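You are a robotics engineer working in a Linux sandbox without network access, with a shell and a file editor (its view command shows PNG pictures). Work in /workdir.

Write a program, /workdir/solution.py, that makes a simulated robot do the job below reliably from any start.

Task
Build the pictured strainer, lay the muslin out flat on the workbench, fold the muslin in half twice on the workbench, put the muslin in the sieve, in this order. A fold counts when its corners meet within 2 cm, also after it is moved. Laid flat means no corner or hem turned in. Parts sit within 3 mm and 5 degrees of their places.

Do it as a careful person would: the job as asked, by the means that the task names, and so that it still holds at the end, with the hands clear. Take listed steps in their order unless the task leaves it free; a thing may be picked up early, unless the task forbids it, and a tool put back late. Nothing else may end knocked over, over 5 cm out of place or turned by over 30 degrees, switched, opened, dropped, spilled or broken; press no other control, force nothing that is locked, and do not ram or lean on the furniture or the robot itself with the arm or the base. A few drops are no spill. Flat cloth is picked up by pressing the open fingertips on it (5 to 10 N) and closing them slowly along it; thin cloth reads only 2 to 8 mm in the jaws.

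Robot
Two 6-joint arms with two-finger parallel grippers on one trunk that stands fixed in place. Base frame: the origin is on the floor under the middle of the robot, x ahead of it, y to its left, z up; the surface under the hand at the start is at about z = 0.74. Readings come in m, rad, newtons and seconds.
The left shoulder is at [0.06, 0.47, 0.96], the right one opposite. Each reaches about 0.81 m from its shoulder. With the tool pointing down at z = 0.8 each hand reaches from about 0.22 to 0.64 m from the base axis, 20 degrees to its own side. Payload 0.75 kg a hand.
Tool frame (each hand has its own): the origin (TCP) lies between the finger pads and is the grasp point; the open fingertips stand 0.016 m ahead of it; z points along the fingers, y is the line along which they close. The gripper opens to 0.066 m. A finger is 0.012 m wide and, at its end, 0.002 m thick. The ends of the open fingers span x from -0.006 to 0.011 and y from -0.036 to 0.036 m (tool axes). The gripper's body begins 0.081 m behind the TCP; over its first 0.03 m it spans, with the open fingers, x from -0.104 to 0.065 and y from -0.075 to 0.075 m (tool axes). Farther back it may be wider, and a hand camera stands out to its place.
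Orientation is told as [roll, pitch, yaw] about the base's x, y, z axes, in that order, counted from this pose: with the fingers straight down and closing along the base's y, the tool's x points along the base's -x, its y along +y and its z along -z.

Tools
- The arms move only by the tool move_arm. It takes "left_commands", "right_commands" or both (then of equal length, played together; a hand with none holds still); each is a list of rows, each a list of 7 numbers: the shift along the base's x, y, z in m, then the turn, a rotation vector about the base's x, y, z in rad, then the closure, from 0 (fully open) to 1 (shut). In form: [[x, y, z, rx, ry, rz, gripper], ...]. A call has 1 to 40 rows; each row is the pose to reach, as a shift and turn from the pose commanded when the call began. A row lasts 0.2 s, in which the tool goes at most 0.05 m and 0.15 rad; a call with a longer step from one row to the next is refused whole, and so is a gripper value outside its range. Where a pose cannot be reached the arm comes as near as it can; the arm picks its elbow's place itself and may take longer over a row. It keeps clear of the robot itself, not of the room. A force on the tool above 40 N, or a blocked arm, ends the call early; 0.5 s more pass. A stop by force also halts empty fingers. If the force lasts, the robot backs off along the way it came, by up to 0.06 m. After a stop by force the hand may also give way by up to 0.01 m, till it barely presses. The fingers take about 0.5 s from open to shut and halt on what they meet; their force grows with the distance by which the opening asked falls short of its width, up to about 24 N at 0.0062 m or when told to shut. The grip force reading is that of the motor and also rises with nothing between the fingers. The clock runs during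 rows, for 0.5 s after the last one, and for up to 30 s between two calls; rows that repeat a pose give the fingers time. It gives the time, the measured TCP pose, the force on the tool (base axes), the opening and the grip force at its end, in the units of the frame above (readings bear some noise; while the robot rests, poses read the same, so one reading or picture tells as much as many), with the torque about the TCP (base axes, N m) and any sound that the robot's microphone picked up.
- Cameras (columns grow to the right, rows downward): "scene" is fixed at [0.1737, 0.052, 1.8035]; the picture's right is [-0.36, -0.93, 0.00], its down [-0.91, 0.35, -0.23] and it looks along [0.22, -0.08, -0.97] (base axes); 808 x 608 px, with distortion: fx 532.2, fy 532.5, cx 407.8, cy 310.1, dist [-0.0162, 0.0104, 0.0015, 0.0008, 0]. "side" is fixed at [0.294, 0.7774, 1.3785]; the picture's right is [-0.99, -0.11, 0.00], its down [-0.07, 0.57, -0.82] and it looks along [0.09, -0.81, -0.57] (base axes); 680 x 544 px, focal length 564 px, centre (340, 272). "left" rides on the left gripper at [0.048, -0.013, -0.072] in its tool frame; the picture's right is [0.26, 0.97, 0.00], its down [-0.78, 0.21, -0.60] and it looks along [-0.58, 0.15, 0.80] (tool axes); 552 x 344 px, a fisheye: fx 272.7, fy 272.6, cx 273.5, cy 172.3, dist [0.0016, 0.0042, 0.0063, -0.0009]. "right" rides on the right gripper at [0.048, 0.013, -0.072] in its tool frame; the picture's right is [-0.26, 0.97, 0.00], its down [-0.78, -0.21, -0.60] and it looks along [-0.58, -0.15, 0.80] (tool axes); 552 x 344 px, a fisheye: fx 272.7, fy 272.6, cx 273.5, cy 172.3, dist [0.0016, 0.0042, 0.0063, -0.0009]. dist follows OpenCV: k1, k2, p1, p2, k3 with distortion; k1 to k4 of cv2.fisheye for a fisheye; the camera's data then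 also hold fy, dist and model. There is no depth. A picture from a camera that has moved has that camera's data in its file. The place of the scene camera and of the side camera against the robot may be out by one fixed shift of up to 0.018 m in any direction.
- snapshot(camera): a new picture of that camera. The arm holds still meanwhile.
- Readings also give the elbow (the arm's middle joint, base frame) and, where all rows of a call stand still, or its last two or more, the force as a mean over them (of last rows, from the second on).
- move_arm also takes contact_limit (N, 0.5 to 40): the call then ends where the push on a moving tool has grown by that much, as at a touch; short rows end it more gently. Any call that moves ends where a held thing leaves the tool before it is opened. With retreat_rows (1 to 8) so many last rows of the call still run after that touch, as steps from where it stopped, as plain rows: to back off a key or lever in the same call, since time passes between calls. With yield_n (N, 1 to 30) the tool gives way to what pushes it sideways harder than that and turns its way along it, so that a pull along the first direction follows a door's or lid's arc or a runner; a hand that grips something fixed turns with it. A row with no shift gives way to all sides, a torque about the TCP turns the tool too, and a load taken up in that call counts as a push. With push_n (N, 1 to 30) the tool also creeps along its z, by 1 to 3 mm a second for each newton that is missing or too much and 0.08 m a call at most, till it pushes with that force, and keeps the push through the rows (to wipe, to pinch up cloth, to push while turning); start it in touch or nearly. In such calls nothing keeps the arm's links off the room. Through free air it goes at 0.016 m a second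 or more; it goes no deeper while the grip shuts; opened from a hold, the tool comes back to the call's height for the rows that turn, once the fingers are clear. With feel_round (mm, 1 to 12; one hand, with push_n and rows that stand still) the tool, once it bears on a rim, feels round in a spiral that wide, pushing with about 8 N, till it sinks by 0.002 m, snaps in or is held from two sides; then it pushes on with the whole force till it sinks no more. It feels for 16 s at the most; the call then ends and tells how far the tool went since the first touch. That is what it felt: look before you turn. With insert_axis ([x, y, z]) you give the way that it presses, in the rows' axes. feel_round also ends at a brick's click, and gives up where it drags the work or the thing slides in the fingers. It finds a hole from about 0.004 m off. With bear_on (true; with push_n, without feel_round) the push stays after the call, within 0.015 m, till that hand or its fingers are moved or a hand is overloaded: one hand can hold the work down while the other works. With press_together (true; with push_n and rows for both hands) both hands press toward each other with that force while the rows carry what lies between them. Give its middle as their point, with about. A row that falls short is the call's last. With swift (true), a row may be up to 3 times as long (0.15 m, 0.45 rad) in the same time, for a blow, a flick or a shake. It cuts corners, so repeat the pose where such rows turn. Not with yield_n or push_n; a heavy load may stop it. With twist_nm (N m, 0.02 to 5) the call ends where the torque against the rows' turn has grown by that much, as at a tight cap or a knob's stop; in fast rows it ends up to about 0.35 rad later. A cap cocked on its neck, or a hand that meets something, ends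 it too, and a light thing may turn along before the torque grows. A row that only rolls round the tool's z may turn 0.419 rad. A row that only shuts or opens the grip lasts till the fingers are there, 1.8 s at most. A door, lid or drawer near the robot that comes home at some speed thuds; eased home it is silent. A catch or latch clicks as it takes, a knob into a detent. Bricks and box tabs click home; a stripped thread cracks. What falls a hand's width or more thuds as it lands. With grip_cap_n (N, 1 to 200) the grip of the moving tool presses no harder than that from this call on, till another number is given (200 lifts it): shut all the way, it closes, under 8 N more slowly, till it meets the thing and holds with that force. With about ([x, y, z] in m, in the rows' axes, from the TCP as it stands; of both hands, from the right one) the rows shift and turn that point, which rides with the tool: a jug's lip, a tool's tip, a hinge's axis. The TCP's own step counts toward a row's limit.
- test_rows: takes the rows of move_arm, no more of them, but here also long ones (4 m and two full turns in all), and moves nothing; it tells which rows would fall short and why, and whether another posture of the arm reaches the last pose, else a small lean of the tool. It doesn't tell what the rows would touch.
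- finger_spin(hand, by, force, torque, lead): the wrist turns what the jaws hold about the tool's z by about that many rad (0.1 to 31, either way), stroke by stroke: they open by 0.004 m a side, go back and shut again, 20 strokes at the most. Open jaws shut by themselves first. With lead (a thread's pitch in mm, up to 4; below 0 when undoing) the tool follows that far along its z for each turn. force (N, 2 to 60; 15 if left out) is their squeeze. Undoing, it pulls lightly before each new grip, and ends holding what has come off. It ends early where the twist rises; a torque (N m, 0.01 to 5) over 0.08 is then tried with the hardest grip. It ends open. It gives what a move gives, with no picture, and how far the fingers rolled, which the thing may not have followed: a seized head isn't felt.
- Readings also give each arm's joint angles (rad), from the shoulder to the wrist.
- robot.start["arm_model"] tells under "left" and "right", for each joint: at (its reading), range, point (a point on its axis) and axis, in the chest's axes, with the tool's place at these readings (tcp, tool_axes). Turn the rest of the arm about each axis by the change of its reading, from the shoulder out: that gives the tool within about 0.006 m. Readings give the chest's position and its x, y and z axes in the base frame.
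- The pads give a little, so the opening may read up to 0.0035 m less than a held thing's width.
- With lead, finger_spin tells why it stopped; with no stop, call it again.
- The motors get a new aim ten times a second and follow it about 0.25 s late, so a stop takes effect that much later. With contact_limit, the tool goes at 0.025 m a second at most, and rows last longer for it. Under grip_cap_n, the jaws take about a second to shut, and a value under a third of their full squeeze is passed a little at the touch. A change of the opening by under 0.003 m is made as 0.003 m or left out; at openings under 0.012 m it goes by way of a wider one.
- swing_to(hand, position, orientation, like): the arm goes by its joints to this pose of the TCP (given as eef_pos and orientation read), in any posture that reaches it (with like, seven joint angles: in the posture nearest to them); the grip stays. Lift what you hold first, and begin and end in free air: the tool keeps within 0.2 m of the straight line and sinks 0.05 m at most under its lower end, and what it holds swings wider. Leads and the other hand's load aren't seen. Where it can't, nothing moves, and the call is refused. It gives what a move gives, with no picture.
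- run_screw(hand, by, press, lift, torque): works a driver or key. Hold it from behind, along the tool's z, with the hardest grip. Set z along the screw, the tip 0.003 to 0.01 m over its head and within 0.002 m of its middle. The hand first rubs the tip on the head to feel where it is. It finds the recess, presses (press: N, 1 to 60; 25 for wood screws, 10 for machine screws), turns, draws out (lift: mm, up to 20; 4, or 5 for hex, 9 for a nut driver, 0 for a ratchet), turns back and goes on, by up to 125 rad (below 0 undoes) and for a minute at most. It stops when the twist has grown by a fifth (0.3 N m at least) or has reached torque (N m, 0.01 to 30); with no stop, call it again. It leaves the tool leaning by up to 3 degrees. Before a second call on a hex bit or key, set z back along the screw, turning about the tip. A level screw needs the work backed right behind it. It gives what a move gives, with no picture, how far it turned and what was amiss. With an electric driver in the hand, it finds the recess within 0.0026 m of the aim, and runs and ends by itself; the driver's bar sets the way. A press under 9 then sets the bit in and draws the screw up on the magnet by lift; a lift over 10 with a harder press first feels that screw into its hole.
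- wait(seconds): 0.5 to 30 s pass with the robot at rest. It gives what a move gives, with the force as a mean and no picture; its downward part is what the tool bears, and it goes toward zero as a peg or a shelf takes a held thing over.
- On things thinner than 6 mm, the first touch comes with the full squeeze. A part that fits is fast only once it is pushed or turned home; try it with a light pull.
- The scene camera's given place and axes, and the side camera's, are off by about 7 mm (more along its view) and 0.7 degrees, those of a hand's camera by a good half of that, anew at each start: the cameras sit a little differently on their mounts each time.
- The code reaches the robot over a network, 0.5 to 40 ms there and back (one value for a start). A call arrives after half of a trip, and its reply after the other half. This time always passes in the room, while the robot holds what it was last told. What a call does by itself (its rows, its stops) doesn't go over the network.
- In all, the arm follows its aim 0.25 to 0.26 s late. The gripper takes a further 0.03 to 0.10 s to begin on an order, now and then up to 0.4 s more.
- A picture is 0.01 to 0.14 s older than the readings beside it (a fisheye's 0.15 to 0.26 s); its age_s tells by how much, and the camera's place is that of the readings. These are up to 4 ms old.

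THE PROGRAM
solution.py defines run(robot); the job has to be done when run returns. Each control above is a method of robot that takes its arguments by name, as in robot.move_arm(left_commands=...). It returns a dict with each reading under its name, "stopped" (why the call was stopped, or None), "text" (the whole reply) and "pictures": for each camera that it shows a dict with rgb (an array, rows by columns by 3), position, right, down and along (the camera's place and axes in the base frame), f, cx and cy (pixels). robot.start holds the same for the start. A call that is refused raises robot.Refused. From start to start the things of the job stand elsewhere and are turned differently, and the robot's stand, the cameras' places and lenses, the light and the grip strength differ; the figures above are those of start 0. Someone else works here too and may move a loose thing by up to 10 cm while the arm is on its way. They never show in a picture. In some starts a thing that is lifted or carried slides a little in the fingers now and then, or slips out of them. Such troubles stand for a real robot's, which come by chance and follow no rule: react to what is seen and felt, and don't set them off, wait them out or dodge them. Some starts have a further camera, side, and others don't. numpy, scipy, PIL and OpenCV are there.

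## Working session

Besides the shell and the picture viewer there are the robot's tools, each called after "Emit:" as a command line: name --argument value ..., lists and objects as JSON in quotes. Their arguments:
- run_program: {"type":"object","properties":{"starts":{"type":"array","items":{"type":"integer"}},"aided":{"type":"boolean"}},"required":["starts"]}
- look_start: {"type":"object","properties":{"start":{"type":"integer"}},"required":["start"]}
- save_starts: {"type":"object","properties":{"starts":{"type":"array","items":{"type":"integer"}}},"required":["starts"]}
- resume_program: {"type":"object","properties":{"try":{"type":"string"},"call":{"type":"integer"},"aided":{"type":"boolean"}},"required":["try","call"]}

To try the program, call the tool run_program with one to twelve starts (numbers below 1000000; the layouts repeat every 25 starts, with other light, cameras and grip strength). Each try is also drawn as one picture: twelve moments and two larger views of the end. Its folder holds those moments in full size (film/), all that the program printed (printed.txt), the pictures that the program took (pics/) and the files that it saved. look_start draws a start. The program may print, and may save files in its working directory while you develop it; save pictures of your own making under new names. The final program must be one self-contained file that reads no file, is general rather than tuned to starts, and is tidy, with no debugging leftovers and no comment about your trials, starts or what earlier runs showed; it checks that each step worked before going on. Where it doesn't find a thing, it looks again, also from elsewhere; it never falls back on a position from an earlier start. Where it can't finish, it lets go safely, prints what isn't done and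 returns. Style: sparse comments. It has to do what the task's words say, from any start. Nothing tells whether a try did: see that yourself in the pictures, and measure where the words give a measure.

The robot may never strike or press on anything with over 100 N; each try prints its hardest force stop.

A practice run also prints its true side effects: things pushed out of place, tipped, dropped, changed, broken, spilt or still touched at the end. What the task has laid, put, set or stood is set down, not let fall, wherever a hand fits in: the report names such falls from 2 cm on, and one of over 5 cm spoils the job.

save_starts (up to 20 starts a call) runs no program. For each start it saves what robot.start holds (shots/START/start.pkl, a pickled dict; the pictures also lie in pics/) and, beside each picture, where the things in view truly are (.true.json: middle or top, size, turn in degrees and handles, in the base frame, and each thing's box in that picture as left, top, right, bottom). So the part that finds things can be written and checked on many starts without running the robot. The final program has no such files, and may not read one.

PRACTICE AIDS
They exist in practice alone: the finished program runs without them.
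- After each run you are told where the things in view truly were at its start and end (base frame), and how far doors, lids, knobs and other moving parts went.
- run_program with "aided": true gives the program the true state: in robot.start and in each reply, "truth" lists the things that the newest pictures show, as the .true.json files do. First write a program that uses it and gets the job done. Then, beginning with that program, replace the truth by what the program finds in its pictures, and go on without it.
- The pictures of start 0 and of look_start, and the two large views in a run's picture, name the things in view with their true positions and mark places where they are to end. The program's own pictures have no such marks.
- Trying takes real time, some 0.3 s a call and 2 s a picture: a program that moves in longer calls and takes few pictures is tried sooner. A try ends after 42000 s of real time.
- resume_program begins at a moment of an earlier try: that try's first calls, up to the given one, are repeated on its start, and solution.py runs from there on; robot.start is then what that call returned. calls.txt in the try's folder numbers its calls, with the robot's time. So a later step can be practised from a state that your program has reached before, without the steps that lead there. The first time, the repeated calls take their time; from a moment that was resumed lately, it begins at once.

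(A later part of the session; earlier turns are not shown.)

```bash
cd /workdir; head -c 1500 runs/021_start20/log.txt; echo; tail -n +2 runs/021_start20/log.txt | cut -c1-150
```

```text
{'stopped': None, 'text': "right hand would fall short: row 9, 10, 11, 12, 13, 14, 15, 16, 17, 18, 19, 20, 21 (row 9: the arm would meet the robot's body; short by 0.004 m and 0.0 rad; no clear posture reaches the last pose from here)", 'right hand would fall short': "row 9, 10, 11, 12, 13, 14, 15, 16, 17, 18, 19, 20, 21 (row 9: the arm would meet the robot's body; short by 0.004 m and 0.0 rad; no clear posture reaches the last pose from here)", 'truth': [{'name': 'bamboo leg', 'centre': [0.342, 0.341, 0.81], 'size': [0.02, 0.02, 0.125], 'yaw': 88.0, 'tilt': 0, 'foot_top_z': [0.748, 0.873]}, {'name': 'bamboo leg', 'centre': [0.34, 0.281, 0.81], 'size': [0.02, 0.02, 0.125], 'yaw': 88.0, 'tilt': 0, 'foot_top_z': [0.748, 0.873]}, {'name': 'bamboo leg', 'centre': [0.337, 0.221, 0.81], 'size': [0.02, 0.02, 0.125], 'yaw': 88.0, 'tilt': 0, 'foot_top_z': [0.748, 0.873]}, {'name': 'bamboo leg', 'centre': [0.335, 0.161, 0.81], 'size': [0.02, 0.02, 0.125], 'yaw': 88.0, 'tilt': 0, 'foot_top_z': [0.748, 0.873]}, {'name': 'sieve', 'centre': [0.52, 0.44, 0.772], 'size': [0.212, 0.212, 0.048], 'yaw': -18.0, 'tilt': 0, 'foot_top_z': [0.748, 0.796]}, {'name': 'muslin', 'centre': [0.433, -0.11, 0.761], 'corners': [[0.349, -0.044, 0.741], [0.414, -0.21, 0.746], [0.531, -0.112, 0.741], [0.485, -0.053, 0.747]], 'top_z': 0.817, 'own_corners': [[0.531, -0.112, 0.741], [0.467, -0.068, 0.741], [0.349, -0.044, 0.741], [0.49, -0.167, 0.743]], 'lies_open': 0.24}, {'name': 'workbench', 'top': [0.594, -0.0
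right -0.25 0.1 0.45 right hand would fall short: row 9, 10, 11, 12, 13, 14, 15, 16, 17, 18, 19, 20, 21 (row 9: the arm would meet the robot's body; s
right -0.25 1.5 0.45 right hand would fall short: row 11, 12, 13, 14, 15, 16, 17, 18, 19, 20, 21 (row 11: the arm would meet the robot's body; short b
right -0.25 0.0 0 right hand would fall short: row 13, 14, 15, 16, 17, 18, 19, 20, 21 (row 13: the arm would meet the robot's body; short by 0.008 m a
right -0.25 0.8 0 right hand would fall short: row 13, 14, 15, 16, 17, 18, 19, 20, 21 (row 13: the arm would meet the robot's body; short by 0.013 m a
right -0.25 1.57 0 right hand would fall short: row 11, 12, 13, 14, 15, 16, 17, 18, 19, 20, 21 (row 11: the arm would meet the robot's body; short by 
right -0.25 0.8 0.4 right hand would fall short: row 10, 11, 12, 13, 14, 15, 16, 17, 18, 19, 20, 21 (row 10: joint 4, 6 at its end (1 is at the should
right -0.25 -0.8 0 right hand would fall short: row 13, 14, 15, 16, 17, 18, 19, 20, 21 (row 13: the arm would meet the robot's body; short by 0.013 m 
right -0.42 0.1 0.45 right hand would fall short: row 2, 3, 4, 5, 6, 9, 10, 11, 12, 13, 14, 15, 16, 17, 18, 19, 20, 21 (row 2: the arm can't take that
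right -0.42 1.5 0.45 right hand would fall short: row 11, 12, 13, 14, 15, 16, 17, 18, 19, 20, 21 (row 11: the arm would meet the robot's body; short b
right -0.42 0.0 0 right hand would fall short: row 13, 14, 15, 16, 17, 18, 19, 20, 21 (row 13: the arm would meet the robot's body; short by 0.008 m a
right -0.42 0.8 0 right hand would fall short: row 13, 14, 15, 16, 17, 18, 19, 20, 21 (row 13: the arm would meet the robot's body; short by 0.013 m a
right -0.42 1.57 0 right hand would fall short: row 11, 12, 13, 14, 15, 16, 17, 18, 19, 20, 21 (row 11: the arm would meet the robot's body; short by 
right -0.42 0.8 0.4 right hand would fall short: row 10, 11, 12, 13, 14, 15, 16, 17, 18, 19, 20, 21 (row 10: the arm would meet the robot's body; shor
right -0.42 -0.8 0 right hand would fall short: row 12, 13, 14, 15, 16, 17, 18, 19, 20, 21 (row 12: the arm would meet the robot's body; short by 0.00
right -0.1 0.1 0.45 right hand would fall short: row 10, 11, 12, 13, 14, 15, 16, 17, 18, 19, 20, 21 (row 10: the arm would meet the robot's body; shor
right -0.1 1.5 0.45 right hand would fall short: row 11, 12, 13, 14, 15, 16, 17, 18, 19, 20, 21 (row 11: the arm would meet the robot's body; short by
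right -0.1 0.0 0 right hand would fall short: row 13, 14, 15, 16, 17, 18, 19, 20, 21 (row 13: the arm would meet the robot's body; short by 0.007 m an
right -0.1 0.8 0 right hand would fall short: row 13, 14, 15, 16, 17, 18, 19, 20, 21 (row 13: the arm would meet the robot's body; short by 0.012 m an
right -0.1 1.57 0 right hand would fall short: row 11, 12, 13, 14, 15, 16, 17, 18, 19, 20, 21 (row 11: the arm would meet the robot's body; short by 0
right -0.1 0.8 0.4 right hand would fall short: row 10, 11, 12, 13, 14, 15, 16, 17, 18, 19, 20, 21 (row 10: the arm would meet the robot's body; short
right -0.1 -0.8 0 right hand would fall short: row 13, 14, 15, 16, 17, 18, 19, 20, 21 (row 13: the arm would meet the robot's body; short by 0.012 m a
left 0.0 -0.1 0.45 left hand would fall short: row 9, 10, 11, 12, 13, 14, 15, 16, 17, 18, 19, 20, 21 (row 9: the arm would meet the robot's body; shor
left 0.0 -1.5 0.45 left hand would fall short: row 11, 12, 13, 14, 15, 16, 17, 18, 19, 20, 21 (row 11: the arm would meet the robot's body; short by 0
left 0.0 -0.0 0 left hand would fall short: row 13, 14, 15, 16, 17, 18, 19, 20, 21 (row 13: the arm would meet the robot's body; short by 0.008 m and 
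left 0.0 -0.8 0 left hand would fall short: row 13, 14, 15, 16, 17, 18, 19, 20, 21 (row 13: the arm would meet the robot's body; short by 0.014 m and 
left 0.0 -1.57 0 left hand would fall short: row 11, 12, 13, 14, 15, 16, 17, 18, 19, 20, 21 (row 11: the arm would meet the robot's body; short by 0.0
left 0.0 -0.8 0.4 left hand would fall short: row 10, 11, 12, 13, 14, 15, 16, 17, 18, 19, 20, 21 (row 10: the arm would meet the robot's body; short b
left 0.0 0.8 0 left hand would fall short: row 13, 14, 15, 16, 17, 18, 19, 20, 21 (row 13: the arm would meet the robot's body; short by 0.014 m and 0
```

```bash
cd /workdir && ls -la . src && wc -l src/*.py
```

```text
.:
total 1001164
drwxr-xr-x 10 agent agent      4096 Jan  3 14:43 .
drwxr-xr-x 22 root  root       4096 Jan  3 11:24 ..
drwxr-xr-x  2 agent agent      4096 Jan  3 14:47 __pycache__
-rw-r--r--  1 agent agent   3840441 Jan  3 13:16 big.pkl
-rwxr-xr-x  1 agent agent       355 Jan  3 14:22 bl.sh
-rw-r--r--  1 agent agent 510542317 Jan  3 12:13 cal_res.pkl
-rw-r--r--  1 agent agent 510544124 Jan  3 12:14 cal_res2.pkl
-rw-r--r--  1 agent agent      1215 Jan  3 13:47 devlib.py
-rw-r--r--  1 agent agent       760 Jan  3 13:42 hands.py
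-rwxr-xr-x  1 agent agent       475 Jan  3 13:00 lg.sh
-rwxr-xr-x  1 agent agent       243 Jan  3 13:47 mk.sh
drwxr-xr-x  2 agent agent      4096 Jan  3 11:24 pics
-rw-r--r--  1 agent agent       841 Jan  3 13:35 raw.py
drwxr-xr-x 66 agent agent      4096 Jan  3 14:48 runs
-rw-r--r--  1 agent agent       869 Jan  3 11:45 sheet.py
drwxr-xr-x 27 agent agent      4096 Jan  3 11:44 shots
-rw-r--r--  1 agent agent      1718 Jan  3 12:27 show.py
-rw-r--r--  1 agent agent     79891 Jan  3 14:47 solution.py
drwxr-xr-x  2 agent agent      4096 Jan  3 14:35 src
drwxr-xr-x  3 agent agent      4096 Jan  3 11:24 start0
drwxr-xr-x  2 agent agent      4096 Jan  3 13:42 states
-rw-r--r--  1 agent agent       540 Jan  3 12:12 t1.py
-rw-r--r--  1 agent agent       508 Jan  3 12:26 t10.py
-rw-r--r--  1 agent agent       393 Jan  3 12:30 t11.py
-rw-r--r--  1 agent agent       791 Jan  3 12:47 t12.py
-rw-r--r--  1 agent agent      1158 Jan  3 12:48 t13.py
-rw-r--r--  1 agent agent       687 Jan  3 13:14 t14.py
-rw-r--r--  1 agent agent      4384 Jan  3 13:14 t15.py
-rw-r--r--  1 agent agent       203 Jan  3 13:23 t16.py
-rw-r--r--  1 agent agent       157 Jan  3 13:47 t17.py
-rw-r--r--  1 agent agent      1248 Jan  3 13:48 t18.py
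-rw-r--r--  1 agent agent      1722 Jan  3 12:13 t2.py
-rw-r--r--  1 agent agent      1363 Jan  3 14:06 t20.py
-rw-r--r--  1 agent agent       805 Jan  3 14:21 t21.py
-rw-r--r--  1 agent agent      1019 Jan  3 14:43 t22.py
-rw-r--r--  1 agent agent      2269 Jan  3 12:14 t3.py
-rw-r--r--  1 agent agent      2385 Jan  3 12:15 t4.py
-rw-r--r--  1 agent agent       615 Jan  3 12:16 t5.py
-rw-r--r--  1 agent agent      2665 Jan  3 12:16 t6.py
-rw-r--r--  1 agent agent      1271 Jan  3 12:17 t7.py
-rw-r--r--  1 agent agent       519 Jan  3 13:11 t8.py
-rw-r--r--  1 agent agent      1255 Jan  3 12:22 t9.py
drwxr-xr-x  2 agent agent      4096 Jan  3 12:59 v

src:
total 156
drwxr-xr-x  2 agent agent  4096 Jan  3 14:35 .
drwxr-xr-x 10 agent agent  4096 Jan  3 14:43 ..
-rw-r--r--  1 agent agent 13402 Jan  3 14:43 arm.py
-rw-r--r--  1 agent agent  2808 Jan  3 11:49 arm0.py
-rw-r--r--  1 agent agent  4710 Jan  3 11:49 base.py
-rw-r--r--  1 agent agent 14892 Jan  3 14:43 build.py
-rw-r--r--  1 agent agent  6069 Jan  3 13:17 calib.py
-rw-r--r--  1 agent agent  2535 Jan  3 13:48 cloth.py
-rw-r--r--  1 agent agent  3204 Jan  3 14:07 dev.py
-rw-r--r--  1 agent agent  7752 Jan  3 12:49 edges.py
-rw-r--r--  1 agent agent  1518 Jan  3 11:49 exp1.py
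-rw-r--r--  1 agent agent  1485 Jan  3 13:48 exp10.py
-rw-r--r--  1 agent agent   757 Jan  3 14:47 exp11.py
-rw-r--r--  1 agent agent  1114 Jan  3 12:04 exp2.py
-rw-r--r--  1 agent agent  1063 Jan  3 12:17 exp3.py
-rw-r--r--  1 agent agent   812 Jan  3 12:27 exp4.py
-rw-r--r--  1 agent agent   252 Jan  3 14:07 exp5.py
-rw-r--r--  1 agent agent  1017 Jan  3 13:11 exp6.py
-rw-r--r--  1 agent agent   276 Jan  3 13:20 exp7.py
-rw-r--r--  1 agent agent  2859 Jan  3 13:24 exp8.py
-rw-r--r--  1 agent agent  1663 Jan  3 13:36 exp9.py
-rw-r--r--  1 agent agent 11684 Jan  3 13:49 fold.py
-rw-r--r--  1 agent agent  1412 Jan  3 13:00 job.py
-rw-r--r--  1 agent agent  8440 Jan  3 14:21 parts.py
-rw-r--r--  1 agent agent  5034 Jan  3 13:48 reach.py
  270 src/arm.py
   62 src/arm0.py
  159 src/base.py
  275 src/build.py
  124 src/calib.py
   56 src/cloth.py
   69 src/dev.py
  177 src/edges.py
   34 src/exp1.py
   33 src/exp10.py
   16 src/exp11.py
   24 src/exp2.py
   18 src/exp3.py
   16 src/exp4.py
   13 src/exp5.py
   20 src/exp6.py
    9 src/exp7.py
   67 src/exp8.py
   37 src/exp9.py
  192 src/fold.py
   39 src/job.py
  172 src/parts.py
   87 src/reach.py
 1969 total
```

```bash
cd /workdir && cat src/base.py src/arm.py src/reach.py
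```

```text
import time

import cv2
import numpy as np
from scipy import ndimage, optimize
from scipy.spatial.transform import Rotation

BENCH = 0.74
TIP = 0.016
GAPE = 0.066
UP = np.array([0.0, 0.0, 1.0])
DOWN = np.diag([-1.0, 1.0, -1.0])


class Failure(Exception):
    pass


def unit(v):
    v = np.asarray(v, float)
    return v / np.maximum(np.linalg.norm(v, axis=-1, keepdims=True), 1e-12)


def norm(v):
    return np.linalg.norm(v, axis=-1)


def rot(v):
    return Rotation.from_rotvec(v).as_matrix()


def rotvec(R):
    return Rotation.from_matrix(R).as_rotvec()


def rotz(a):
    return rot([0.0, 0.0, a])


def wrap(a, period=2 * np.pi):
    return (a + period / 2) % period - period / 2


def heading(v):
    return np.arctan2(v[1], v[0])


def toward(a):
    return np.array([np.cos(a), np.sin(a)])


def at(xy, z):
    xy = np.asarray(xy, float)
    return np.concatenate([xy[..., :2], np.broadcast_to(z, xy.shape[:-1])[..., None]], -1)


def frame(R, p):
    T = np.eye(4)
    T[:3, :3], T[:3, 3] = R, p
    return T


def apply(T, points):
    return np.asarray(points, float) @ T[:3, :3].T + T[:3, 3]


inv = np.linalg.inv


class View:
    """A picture with its lens and its camera's pose."""

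    def __init__(self, data):
        self.rgb = np.ascontiguousarray(data['rgb'])
        self.h, self.w = self.rgb.shape[:2]
        axes = np.array([data['right'], data['down'], data['along']], float).T
        self.pose = frame(Rotation.from_matrix(axes).as_matrix(), data['position'])
        self.f = np.array([data['f'], data.get('fy', data['f'])], float)
        self.c = np.array([data['cx'], data['cy']], float)
        self.fisheye = data.get('model') == 'fisheye'
        self.dist = np.asarray(data.get('dist', np.zeros(5)), float)

    @property
    def eye(self):
        return self.pose[:3, 3]

    def _bend(self, xy):
        k1, k2, p1, p2, k3 = self.dist
        x, y = xy[..., 0], xy[..., 1]
        r2 = np.minimum(x * x + y * y, 2.0)
        g = 1 + r2 * (k1 + r2 * (k2 + r2 * k3))
        return np.stack([x * g + 2 * p1 * x * y + p2 * (r2 + 2 * x * x),
                         y * g + p1 * (r2 + 2 * y * y) + 2 * p2 * x * y], -1)

    def _gain(self, angle):
        a, k = angle * angle, self.dist
        return 1 + a * (k[0] + a * (k[1] + a * (k[2] + a * k[3])))

    def lens(self, q):
        if self.fisheye:
            r = np.maximum(np.hypot(q[..., 0], q[..., 1]), 1e-9)
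            angle = np.minimum(np.arctan2(r, q[..., 2]), 1.6)
            xy = q[..., :2] * (angle * self._gain(angle) / r)[..., None]
        else:
            xy = self._bend(q[..., :2] / np.maximum(q[..., 2:], 1e-3))
        return xy * self.f + self.c

    def project(self, points):
        return self.lens((np.asarray(points, float) - self.eye) @ self.pose[:3, :3])

    def rays(self, pixels):
        seen = (np.asarray(pixels, float) - self.c) / self.f
        if self.fisheye:
            r = np.maximum(norm(seen), 1e-9)
            angle = r
            for _ in range(6):
                angle = r / self._gain(angle)
            q = np.concatenate([seen * (np.sin(angle) / r)[..., None], np.cos(angle)[..., None]], -1)
        else:
            xy = seen
            for _ in range(6):
                xy = xy + seen - self._bend(xy)
            q = unit(at(xy, 1.0))
        return q @ self.pose[:3, :3].T

    def ground(self, pixels, z):
        d = self.rays(pixels)
        return self.eye + d * ((z - self.eye[2]) / np.minimum(d[..., 2], -1e-3))[..., None]

    def inside(self, pixels, margin=2):
        u, v = pixels[..., 0], pixels[..., 1]
        return (u > margin) & (v > margin) & (u < self.w - 1 - margin) & (v < self.h - 1 - margin)


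def sample(image, pixels, border=cv2.BORDER_REPLICATE):
    """Bilinear values of an image at a 2-d array of pixels."""
    pixels = np.asarray(pixels, np.float32)
    return cv2.remap(image, pixels, None, cv2.INTER_LINEAR, borderMode=border)


class Plan:
    """A raster over a level plane; rows run along -x and columns along -y."""

    def __init__(self, low, high, step):
        self.high, self.step = np.asarray(high, float), step
        self.shape = tuple(np.round((self.high - low) / step).astype(int))

    def world(self, cells):
        return self.high - np.asarray(cells, float)[..., ::-1] * self.step

    def cell(self, xy):
        return ((self.high - np.asarray(xy, float)[..., :2]) / self.step)[..., ::-1]

    def grid(self):
        return self.world(np.stack(np.meshgrid(np.arange(self.shape[1]), np.arange(self.shape[0])), -1))

    def draw(self, view, z, image=None):
        image = view.rgb if image is None else image
        return sample(image, view.project(at(self.grid(), z)), cv2.BORDER_CONSTANT)


HAND = 0.2
UPPER, FORE, KINK = np.hypot(0.06, 0.3), 0.3, np.arctan2(0.06, 0.3)
LOW = np.array([-2.9, -1.7, 0.45, -2.9, -1.7, -2.9])
HIGH = np.array([2.9, 1.19, 2.95, 2.9, 2.1, 2.9])
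STICTION = np.array([3.0, 18.0, 7.0, 1.0, 4.0, 3.5]) * 1e-3
STIFFNESS = np.array([60.0, 150.0, 330.0, 30.0, 60.0, 30.0])
PAD = np.array([0.0025, 0.0, 0.0])


def spin(axis, a):
    c, s = np.cos(a), np.sin(a)
    return np.array([[c, 0, s], [0, 1, 0], [-s, 0, c]] if axis == 1 else [[c, -s, 0], [s, c, 0], [0, 0, 1]])


def between(A, B, t):
    return frame(rot(t * rotvec(B[:3, :3] @ A[:3, :3].T)) @ A[:3, :3], A[:3, 3] + t * (B[:3, 3] - A[:3, 3]))


def apart(A, B):
    return norm(B[:3, 3] - A[:3, 3]), norm(rotvec(B[:3, :3] @ A[:3, :3].T))


def shifted(T, d):
    return frame(T[:3, :3], T[:3, 3] + d)


class Arm:
    """One arm's kinematics and state. Poses are those of the pads' middle, with the joints' errors taken out."""

    def __init__(self, name, start):
        self.name, self.side = name, 1 if name == 'left' else -1
        self.shoulder = np.array(start['arm_model'][name]['point'][1]) + start['chest position']
        self.errors = np.zeros(6)
        self.read(start)
        self.aim, self.synced = self.told, False
        self.bias, self.stiction, self.drag = np.array([0, 0.005, 0.002, 0, 0.001, 0]), STICTION.copy(), np.zeros(6)
        self.grip = float(np.clip(1 - self.width / GAPE, 0, 1))
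        self.mount = self.nominal = inv(self.pose) @ View(start['pictures'][name]).pose

    def read(self, reply):
        n, s = self.name, -self.side
        self.told = told = frame(Rotation.from_euler('xyz', reply[n + '_orientation']).as_matrix() @ DOWN, reply[n + '_eef_pos'])
        joints = np.array(reply[n + '_joint angles'])[[0, 1, 3, 4, 5, 6]] * [s, 1, 1, s, 1, s]
        self.q = self.ik(shifted(told, told[:3, :3] @ PAD), joints)
        if np.abs(self.q - joints).max() > 0.02:
            self.q = joints
        self.force = np.array(reply[n + '_force'])
        self.width = reply[n + '_width']

    def chain(self, q):
        """Shoulder, elbow and wrist points, and the tool's pose."""
        R = spin(2, q[0]) @ spin(1, q[1])
        elbow = self.shoulder + R @ [0.06, 0.0, 0.3]
        R = R @ spin(1, q[2])
        wrist = elbow + FORE * R[:, 2]
        R = R @ spin(2, q[3]) @ spin(1, q[4]) @ spin(2, q[5])
        return np.array([self.shoulder, elbow, wrist]), frame(R, wrist + R @ (PAD + [0, 0, HAND]))

    def fk(self, q):
        return self.chain(q)[1]

    def ik(self, T, near=None):
        near = np.zeros(6) if near is None else near
        w = apply(T, -PAD - [0, 0, HAND]) - self.shoulder
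        bend = np.arccos(np.clip((w @ w - UPPER ** 2 - FORE ** 2) / (2 * UPPER * FORE), -1, 1))
        lift = np.arctan2(np.hypot(w[0], w[1]), w[2]) - np.arctan2(FORE * np.sin(bend), UPPER + FORE * np.cos(bend))
        M = (spin(2, heading(w)) @ spin(1, lift + bend)).T @ T[:3, :3]
        pitch, roll = np.arccos(np.clip(M[2, 2], -1, 1)), np.arctan2(M[1, 2], M[0, 2])
        if abs(wrap(roll - near[3])) > np.pi / 2:
            pitch, roll = -pitch, roll + np.pi
        roll = near[3] + wrap(roll - near[3])
        twist = heading(((spin(2, roll) @ spin(1, pitch)).T @ M)[:, 0])
        return np.array([heading(w), lift - KINK, bend + KINK, roll, pitch, near[5] + wrap(twist - near[5])])

    def reaches(self, T, margin=0.0):
        q = self.ik(T) - self.errors
        return bool(np.all(q > LOW + margin) and np.all(q < HIGH - margin) and (q[4] > 0.3 or abs(q[3]) < 0.3))

    @property
    def pose(self):
        return self.fk(self.q + self.errors)

    @property
    def p(self):
        return self.pose[:3, 3]

    @property
    def tip(self):
        return apply(self.pose, [0, 0, TIP])

    def sag(self, q):
        """How far the command must lead the joints against gravity."""
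        joints, T = self.chain(q)
        out = np.hypot(*(np.vstack([joints, T[:3, 3]]) - self.shoulder)[:, :2].T)
        hand = 0.65 * out[2] + 0.35 * out[3]
        return -np.array([0, 0.032 * out[1] + 0.013 * out[2] + 0.04 * hand, 0.006 * out[2] + 0.018 * hand - 0.024 * out[1], 0, 0, 0])

    def strain(self, q, force):
        """How far the command must lead the joints for the hand to push with a force."""
        torque = np.array([(self.fk(q + d) - self.fk(q))[:3, 3] @ force for d in np.eye(6) * 1e-6]) / 1e-6
        return torque / STIFFNESS

    def commands(self, poses, forces=None):
        """What to command so that the hand passes through these poses; also the joints' last goals and directions."""
        q, drag, out = self.q, np.zeros(6), []
        lead = self.ik(shifted(self.aim, self.aim[:3, :3] @ PAD), q) - q - self.sag(q) - self.bias
        lead = np.clip(lead, -self.stiction, self.stiction)
        for k, T in enumerate(poses):
            goal = self.ik(T, q + self.errors) - self.errors
            moving = np.abs(goal - q) > 0.001
            drag, q = np.where(moving, np.sign(goal - q), drag), np.where(moving, goal, q)
            c = q + self.sag(q) + self.bias + np.where(drag == 0, lead, self.stiction * drag)
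            C = self.fk(c if forces is None else c + self.strain(q, forces[k]))
            out.append(shifted(C, -C[:3, :3] @ PAD))
        return out, q, drag

    def learn(self, start, goal, drag, gain):
        """Updates the friction model from where the joints came to rest in free air."""
        miss = gain * np.clip(goal - self.q, -0.6 * STICTION - 0.002, 0.6 * STICTION + 0.002) * (drag != 0)
        turned = (drag * self.drag < 0) * np.where(np.abs(goal - start) < 0.06, 0.5, 0.3)
        self.stiction = np.clip(self.stiction + turned * drag * miss, 0.4 * STICTION, 1.7 * STICTION)
        self.bias = np.clip(self.bias + (1 - turned) * miss, -0.01 - STICTION, 0.01 + STICTION)

    def bearing(self, p):
        return heading(np.asarray(p)[:2] - self.shoulder[:2])

    def hold(self, tip, yaw=None, lean=0.0, most=1.3):
        """Pose with the fingertips at a point and the closing line level, leaning out no more than the reach needs."""
        yaw = self.bearing(tip) if yaw is None else yaw
        out = 1.0 if abs(wrap(yaw - self.bearing(tip))) <= np.pi / 2 else -1.0
        for a in np.arange(lean, max(most, lean) + 0.001, 0.03):
            R = spin(2, yaw) @ spin(1, -out * a) @ DOWN
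            T = frame(R, tip - TIP * R[:, 2])
            if self.reaches(T):
                break
        return T

    def body(self, q):
        """Balls that cover the arm and hand: middles and radii."""
        joints, T = self.chain(q)
        t = np.linspace(0, 1, 7)[:, None]
        hand = [[0, 0, 0], [0, 0, -0.05], [0, 0, -0.1], [0, 0, -0.15], [-0.08, 0, -0.1], [0.05, 0, -0.085],
                [0, 0.055, -0.1], [0, -0.055, -0.1]]
        balls = np.vstack([joints[0] + t * (joints[1] - joints[0]), joints[1] + t * (joints[2] - joints[1]), apply(T, hand)])
        return balls, np.array([0.06] * 7 + [0.045] * 7 + [0.02, 0.04, 0.055, 0.05, 0.04, 0.025, 0.03, 0.03])

    def hides(self, eye, points, q=None):
        """Which points the arm hides from an eye."""
        balls, radii = self.body(self.q + self.errors if q is None else q)
        ray = np.asarray(points) - eye
        t = np.clip((balls - eye) @ ray.T / np.sum(ray * ray, -1), 0, 1)
        return np.any(norm(eye + t[..., None] * ray - balls[:, None]) < radii[:, None], 0)


class Rig:
    """Moves the arms and takes pictures."""

    def __init__(self, robot):
        self.robot = robot
        self.left, self.right = self.arms = Arm('left', robot.start), Arm('right', robot.start)
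        self.scene_pose = None

    def other(self, arm):
        return self.left if arm is self.right else self.right

    def take(self, reply):
        for arm in self.arms:
            arm.read(reply)
        return reply

    def play(self, plans, grips=None, forces=None, gain=0.8, **options):
        """Plays one pose a row for each arm in plans; grips and forces give its closures and pushes by row."""
        grips, forces = grips or {}, forces or {}
        aims = {arm: arm.commands(poses, forces.get(arm)) for arm, poses in plans.items()}
        ways = {arm: [arm.aim, *aims[arm][0]] for arm in plans}
        starts = {arm: arm.q for arm in plans}
        rows = {arm: [] for arm in plans}
        for i in range(len(next(iter(plans.values())))):
            steps = [apart(*way[i:i + 2]) for way in ways.values()]
            n = int(np.ceil(max(max(d / 0.049, w / 0.147, 1e-3) for d, w in steps) / (3 if options.get('swift') else 1)))
            for arm, way in ways.items():
                grip = grips[arm][i] if arm in grips else arm.grip
                rows[arm] += [(between(way[i], way[i + 1], j / n), grip) for j in range(1, n + 1)]
        reply = self.send(rows, options)
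        for arm, (_, goal, drag) in aims.items():
            if not (arm in forces or reply['stopped']):
                arm.learn(starts[arm], goal, drag, gain)
            arm.drag = np.where(drag == 0, arm.drag, drag)
        return reply

    def send(self, rows, options):
        for k in range(0, len(next(iter(rows.values()))), 40):
            part = {arm.name + '_commands': [[*map(float, (T - arm.aim)[:3, 3]), *map(float, rotvec(T[:3, :3] @ arm.aim[:3, :3].T)),
                                              float(grip)] for T, grip in way[k:k + 40]] for arm, way in rows.items()}
            reply = self.take(self.robot.move_arm(**part, **options))
            for arm, way in rows.items():
                arm.aim, arm.grip = way[k:k + 40][-1]
                if reply['stopped']:
                    arm.aim, arm.synced = arm.told, False
            if reply['stopped']:
                break
        return reply

    def swing(self, arm, T):
        """Goes to a pose by an absolute command, so that the commanded pose is known again."""
        aim = arm.commands([T])[0][0]
        q = arm.ik(T) * [-arm.side, 1, 1, -arm.side, 1, -arm.side]
        angles = Rotation.from_matrix(aim[:3, :3] @ DOWN).as_euler('xyz')
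        self.take(self.robot.swing_to(hand=arm.name, position=aim[:3, 3].tolist(), orientation=angles.tolist(),
                                      like=np.insert(q, 2, 0.0).tolist()))
        arm.aim, arm.synced = aim, True

    def press(self, goals, newtons, rows=3):
        """Pushes straight down with hands that bear on something at about these poses."""
        forces = -UP * np.linspace(0, newtons, rows + 1)[1:, None]
        return self.play({arm: [T] * rows for arm, T in goals.items()}, forces={arm: forces for arm in goals})

    def move(self, paths, step=0.04, grip=None, rest=0, **options):
        """Leads each arm in paths through its poses; the arms pass them together and ease into the last."""
        paths = {arm: [arm.pose, *poses] for arm, poses in paths.items()}
        count = len(next(iter(paths.values())))
        spans = [max(max(d / step, w / 0.125, 1e-6) for d, w in (apart(*p[i:i + 2]) for p in paths.values()))
                 for i in range(count - 1)]
        marks = np.r_[0, np.cumsum(spans)]
        ease = [e for e in (0.5, 0.12) if e < 0.7 * marks[-1] and e * step > 0.002]
        top = marks[-1] - (ease[0] if ease else 0)
        times = [*np.linspace(0, top, int(np.ceil(top)) + 1)[1:], *(marks[-1] - np.array([*ease[1:], 0] if ease else []))]
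        times += [marks[-1]] * rest
        index = np.clip(np.searchsorted(marks, times) - 1, 0, count - 2)
        plans = {arm: [between(p[i], p[i + 1], (t - marks[i]) / spans[i]) for i, t in zip(index, times)]
                 for arm, p in paths.items()}
        return self.play(plans, None if grip is None else {arm: [grip] * len(times) for arm in plans}, **options)

    def go(self, arm, *poses, **options):
        return self.move({arm: poses}, **options)

    def ease_down(self, arm, goal):
        """Comes down to a pose so that every joint arrives turning as it would on the further way down."""
        q = arm.ik(goal, arm.q)
        turn = arm.ik(shifted(goal, -0.012 * UP), q) - q
        turn += np.where(turn < -1e-4, -0.007, 0.007)
        return self.play({arm: [arm.fk(q - turn * t) for t in (1, 1, 1, 0.8, 0.6, 0.4, 0.25, 0.13, 0.05, 0)]}, gain=0.55)

    def settle(self, goals, within=0.001, tries=3):
        """Corrects what is left between the hands and their goals."""
        for _ in range(tries):
            off = {arm: [T] for arm, T in goals.items() if apart(arm.pose, T)[0] > within or apart(arm.pose, T)[1] > 12 * within}
            if not off:
                break
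            self.move(off)

    def jaws(self, widths, rows=1, **options):
        """Opens or shuts hands to these widths, evenly over so many rows."""
        ramps = {arm: np.linspace(arm.grip, np.clip(1 - w / GAPE, 0, 1), rows + 1)[1:] for arm, w in widths.items()}
        return self.send({arm: [(arm.aim, g) for g in ramp] for arm, ramp in ramps.items()}, options)

    def wait(self, seconds):
        return self.take(self.robot.wait(seconds=seconds))

    def look(self, arm=None):
        """A picture from a hand's camera or the scene camera, with the camera's calibrated pose."""
        name = arm.name if arm else 'scene'
        view = View(self.robot.snapshot(camera=name)['pictures'][name])
        if arm:
            view.pose = arm.pose @ arm.mount
        elif self.scene_pose is not None:
            view.pose = self.scene_pose
        return view


# The hand as boxes in the tool's frame: fingers, knuckles, rail, both camera mounts and wrist.
HAND_BOXES = np.array([[[-0.011, -0.024, -0.025], [0.011, 0.024, -0.005]], [[-0.022, -0.05, -0.081], [0.022, 0.05, -0.03]],
                       [[-0.037, -0.075, -0.115], [0.037, 0.075, -0.081]], [[0.0, -0.028, -0.1], [0.066, 0.028, -0.06]],
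                       [[-0.108, -0.03, -0.14], [0.0, 0.03, -0.078]], [[-0.04, -0.045, -0.24], [0.04, 0.045, -0.115]]])
HAND_CORNERS = np.array([[box[i, 0], box[j, 1], box[k, 2]] for box in HAND_BOXES for i in (0, 1) for j in (0, 1) for k in (0, 1)])


def tilted(yaw, tilt):
    """Orientations with the fingers turned by yaw about the vertical and then swung out by the level vector tilt."""
    yaw, tilt = np.atleast_1d(yaw), np.atleast_2d(tilt)
    return rot(at(tilt[:, ::-1] * [1, -1], 0.0)) @ rot(yaw[:, None] * UP) @ DOWN


def yaw_and_tilt(T):
    tilt = unit(T[:2, 2]) * np.arccos(np.clip(-T[2, 2], -1, 1))
    return heading(DOWN @ tilted(0.0, tilt)[0].T @ -T[:3, 0]), tilt


def clearance(T, points):
    """How far a hand stays from the bench and from some points."""
    local = apply(inv(T), points[norm(points - T[:3, 3]) < 0.3])[:, None]
    gaps = norm(np.maximum(np.maximum(HAND_BOXES[:, 0] - local, local - HAND_BOXES[:, 1]), 0))
    return min(gaps.min(initial=1.0), apply(T, HAND_CORNERS[8:])[:, 2].min() - BENCH + 0.004)


class Hands:
    """Leads the fingertips along paths, turning and leaning the hands as reach and obstacles demand."""

    def __init__(self, rig, obstacles):
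        self.rig, self.obstacles = rig, obstacles

    def stance(self, arm, tip, yaw, tilt, level=False, last=None, freedom=1.2):
        """The workable pose nearest to the one asked for, and by how much it falls short of the place."""
        bearing = arm.bearing(tip)
        yaws = yaw + np.arange(-freedom, freedom + 0.01, 0.1)
        yaws = yaws[np.abs(yaws - bearing) < 2.6]
        if level:
            yaws, leans = (g.ravel() for g in np.meshgrid(yaws, np.arange(-0.95, 0.96, 0.05)))
            tilts = toward(yaws).T * leans[:, None]
        else:
            tilts = np.vstack([tilt, *(lean * toward(bearing + np.arange(-0.9, 0.91, 0.15)).T for lean in np.arange(0.1, 1.55, 0.08))])
            tilts = np.vstack([tilts, tilt + 0.1 * toward(np.arange(8) * np.pi / 4).T] + ([last[1]] if last else []))
            yaws, tilts = np.repeat(yaws[::2], len(tilts)), np.tile(tilts, (len(yaws[::2]), 1))
        R = tilted(yaws, tilts)
        pads = tip - TIP * R[:, :, 2] + 0.005 * np.abs(R[:, 2, :1]) * UP
        wrist = pads - R @ (PAD + [0, 0, HAND]) - arm.shoulder
        out, high = norm(wrist[:, :2]), wrist[:, 2]
        short = np.maximum(out - np.sqrt(np.maximum(0.596 ** 2 - high ** 2, 0)), 0)
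        cost = np.abs(yaws - yaw) + norm(tilts - tilt) + 100 * short
        if last:
            cost += 0.5 * np.abs(yaws - last[0]) + 0.7 * norm(tilts - last[1])
        usable = np.arctan2(out - short, high) - np.arccos(np.minimum(np.hypot(out - short, high) / (UPPER + FORE), 1)) < HIGH[1] + KINK
        best = None
        for i in np.flatnonzero(usable)[np.argsort(cost[usable])][:600]:
            T = frame(R[i], pads[i] - short[i] * at(unit(wrist[i, :2]), 0.0))
            if arm.reaches(T):
                room = clearance(T, self.obstacles)
                if best is None or room > best[0] + 0.001:
                    best = room, T, short[i]
                if room > 0.008:
                    break
        if best is None:
            raise Failure('a place is out of reach')
        return best[1], best[2] + max(0.003 - best[0], 0) * 10

    def travel(self, routes, step=0.04, **options):
        """Each route lists places for the fingertips and ends in a pose; the hands turn evenly on the way."""
        routes = {arm: (np.array([arm.tip, *places, apply(T, [0, 0, TIP])]), T) for arm, (places, T) in routes.items()}
        spans = np.max([norm(np.diff(places, axis=0)) for places, _ in routes.values()], 0) + 1e-6
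        marks = np.r_[0, np.cumsum(spans)]
        times = np.concatenate([np.linspace(a, b, int(np.ceil((b - a) / 0.05)) + 1)[1:] for a, b in zip(marks, marks[1:])])[:-1]
        paths = {}
        for arm, (places, goal) in routes.items():
            (first, tilt0), (final, tilt1) = yaw_and_tilt(arm.pose), yaw_and_tilt(goal)
            first, final = (arm.bearing(p) + wrap(a - arm.bearing(p)) for a, p in ((first, places[0]), (final, places[-1])))
            paths[arm], last = [], (first, tilt0)
            for t in times:
                share = np.clip(1.3 * t / marks[-1] - 0.1, 0, 1)
                tip = np.array([np.interp(t, marks, c) for c in places.T])
                T, _ = self.stance(arm, tip, first + share * (final - first), tilt0 + share * (tilt1 - tilt0), last=last)
                yaw, tilt = yaw_and_tilt(T)
                last = last[0] + wrap(yaw - last[0]), tilt
                paths[arm].append(T)
            paths[arm].append(goal)
        return self.rig.move(paths, step, **options)
```

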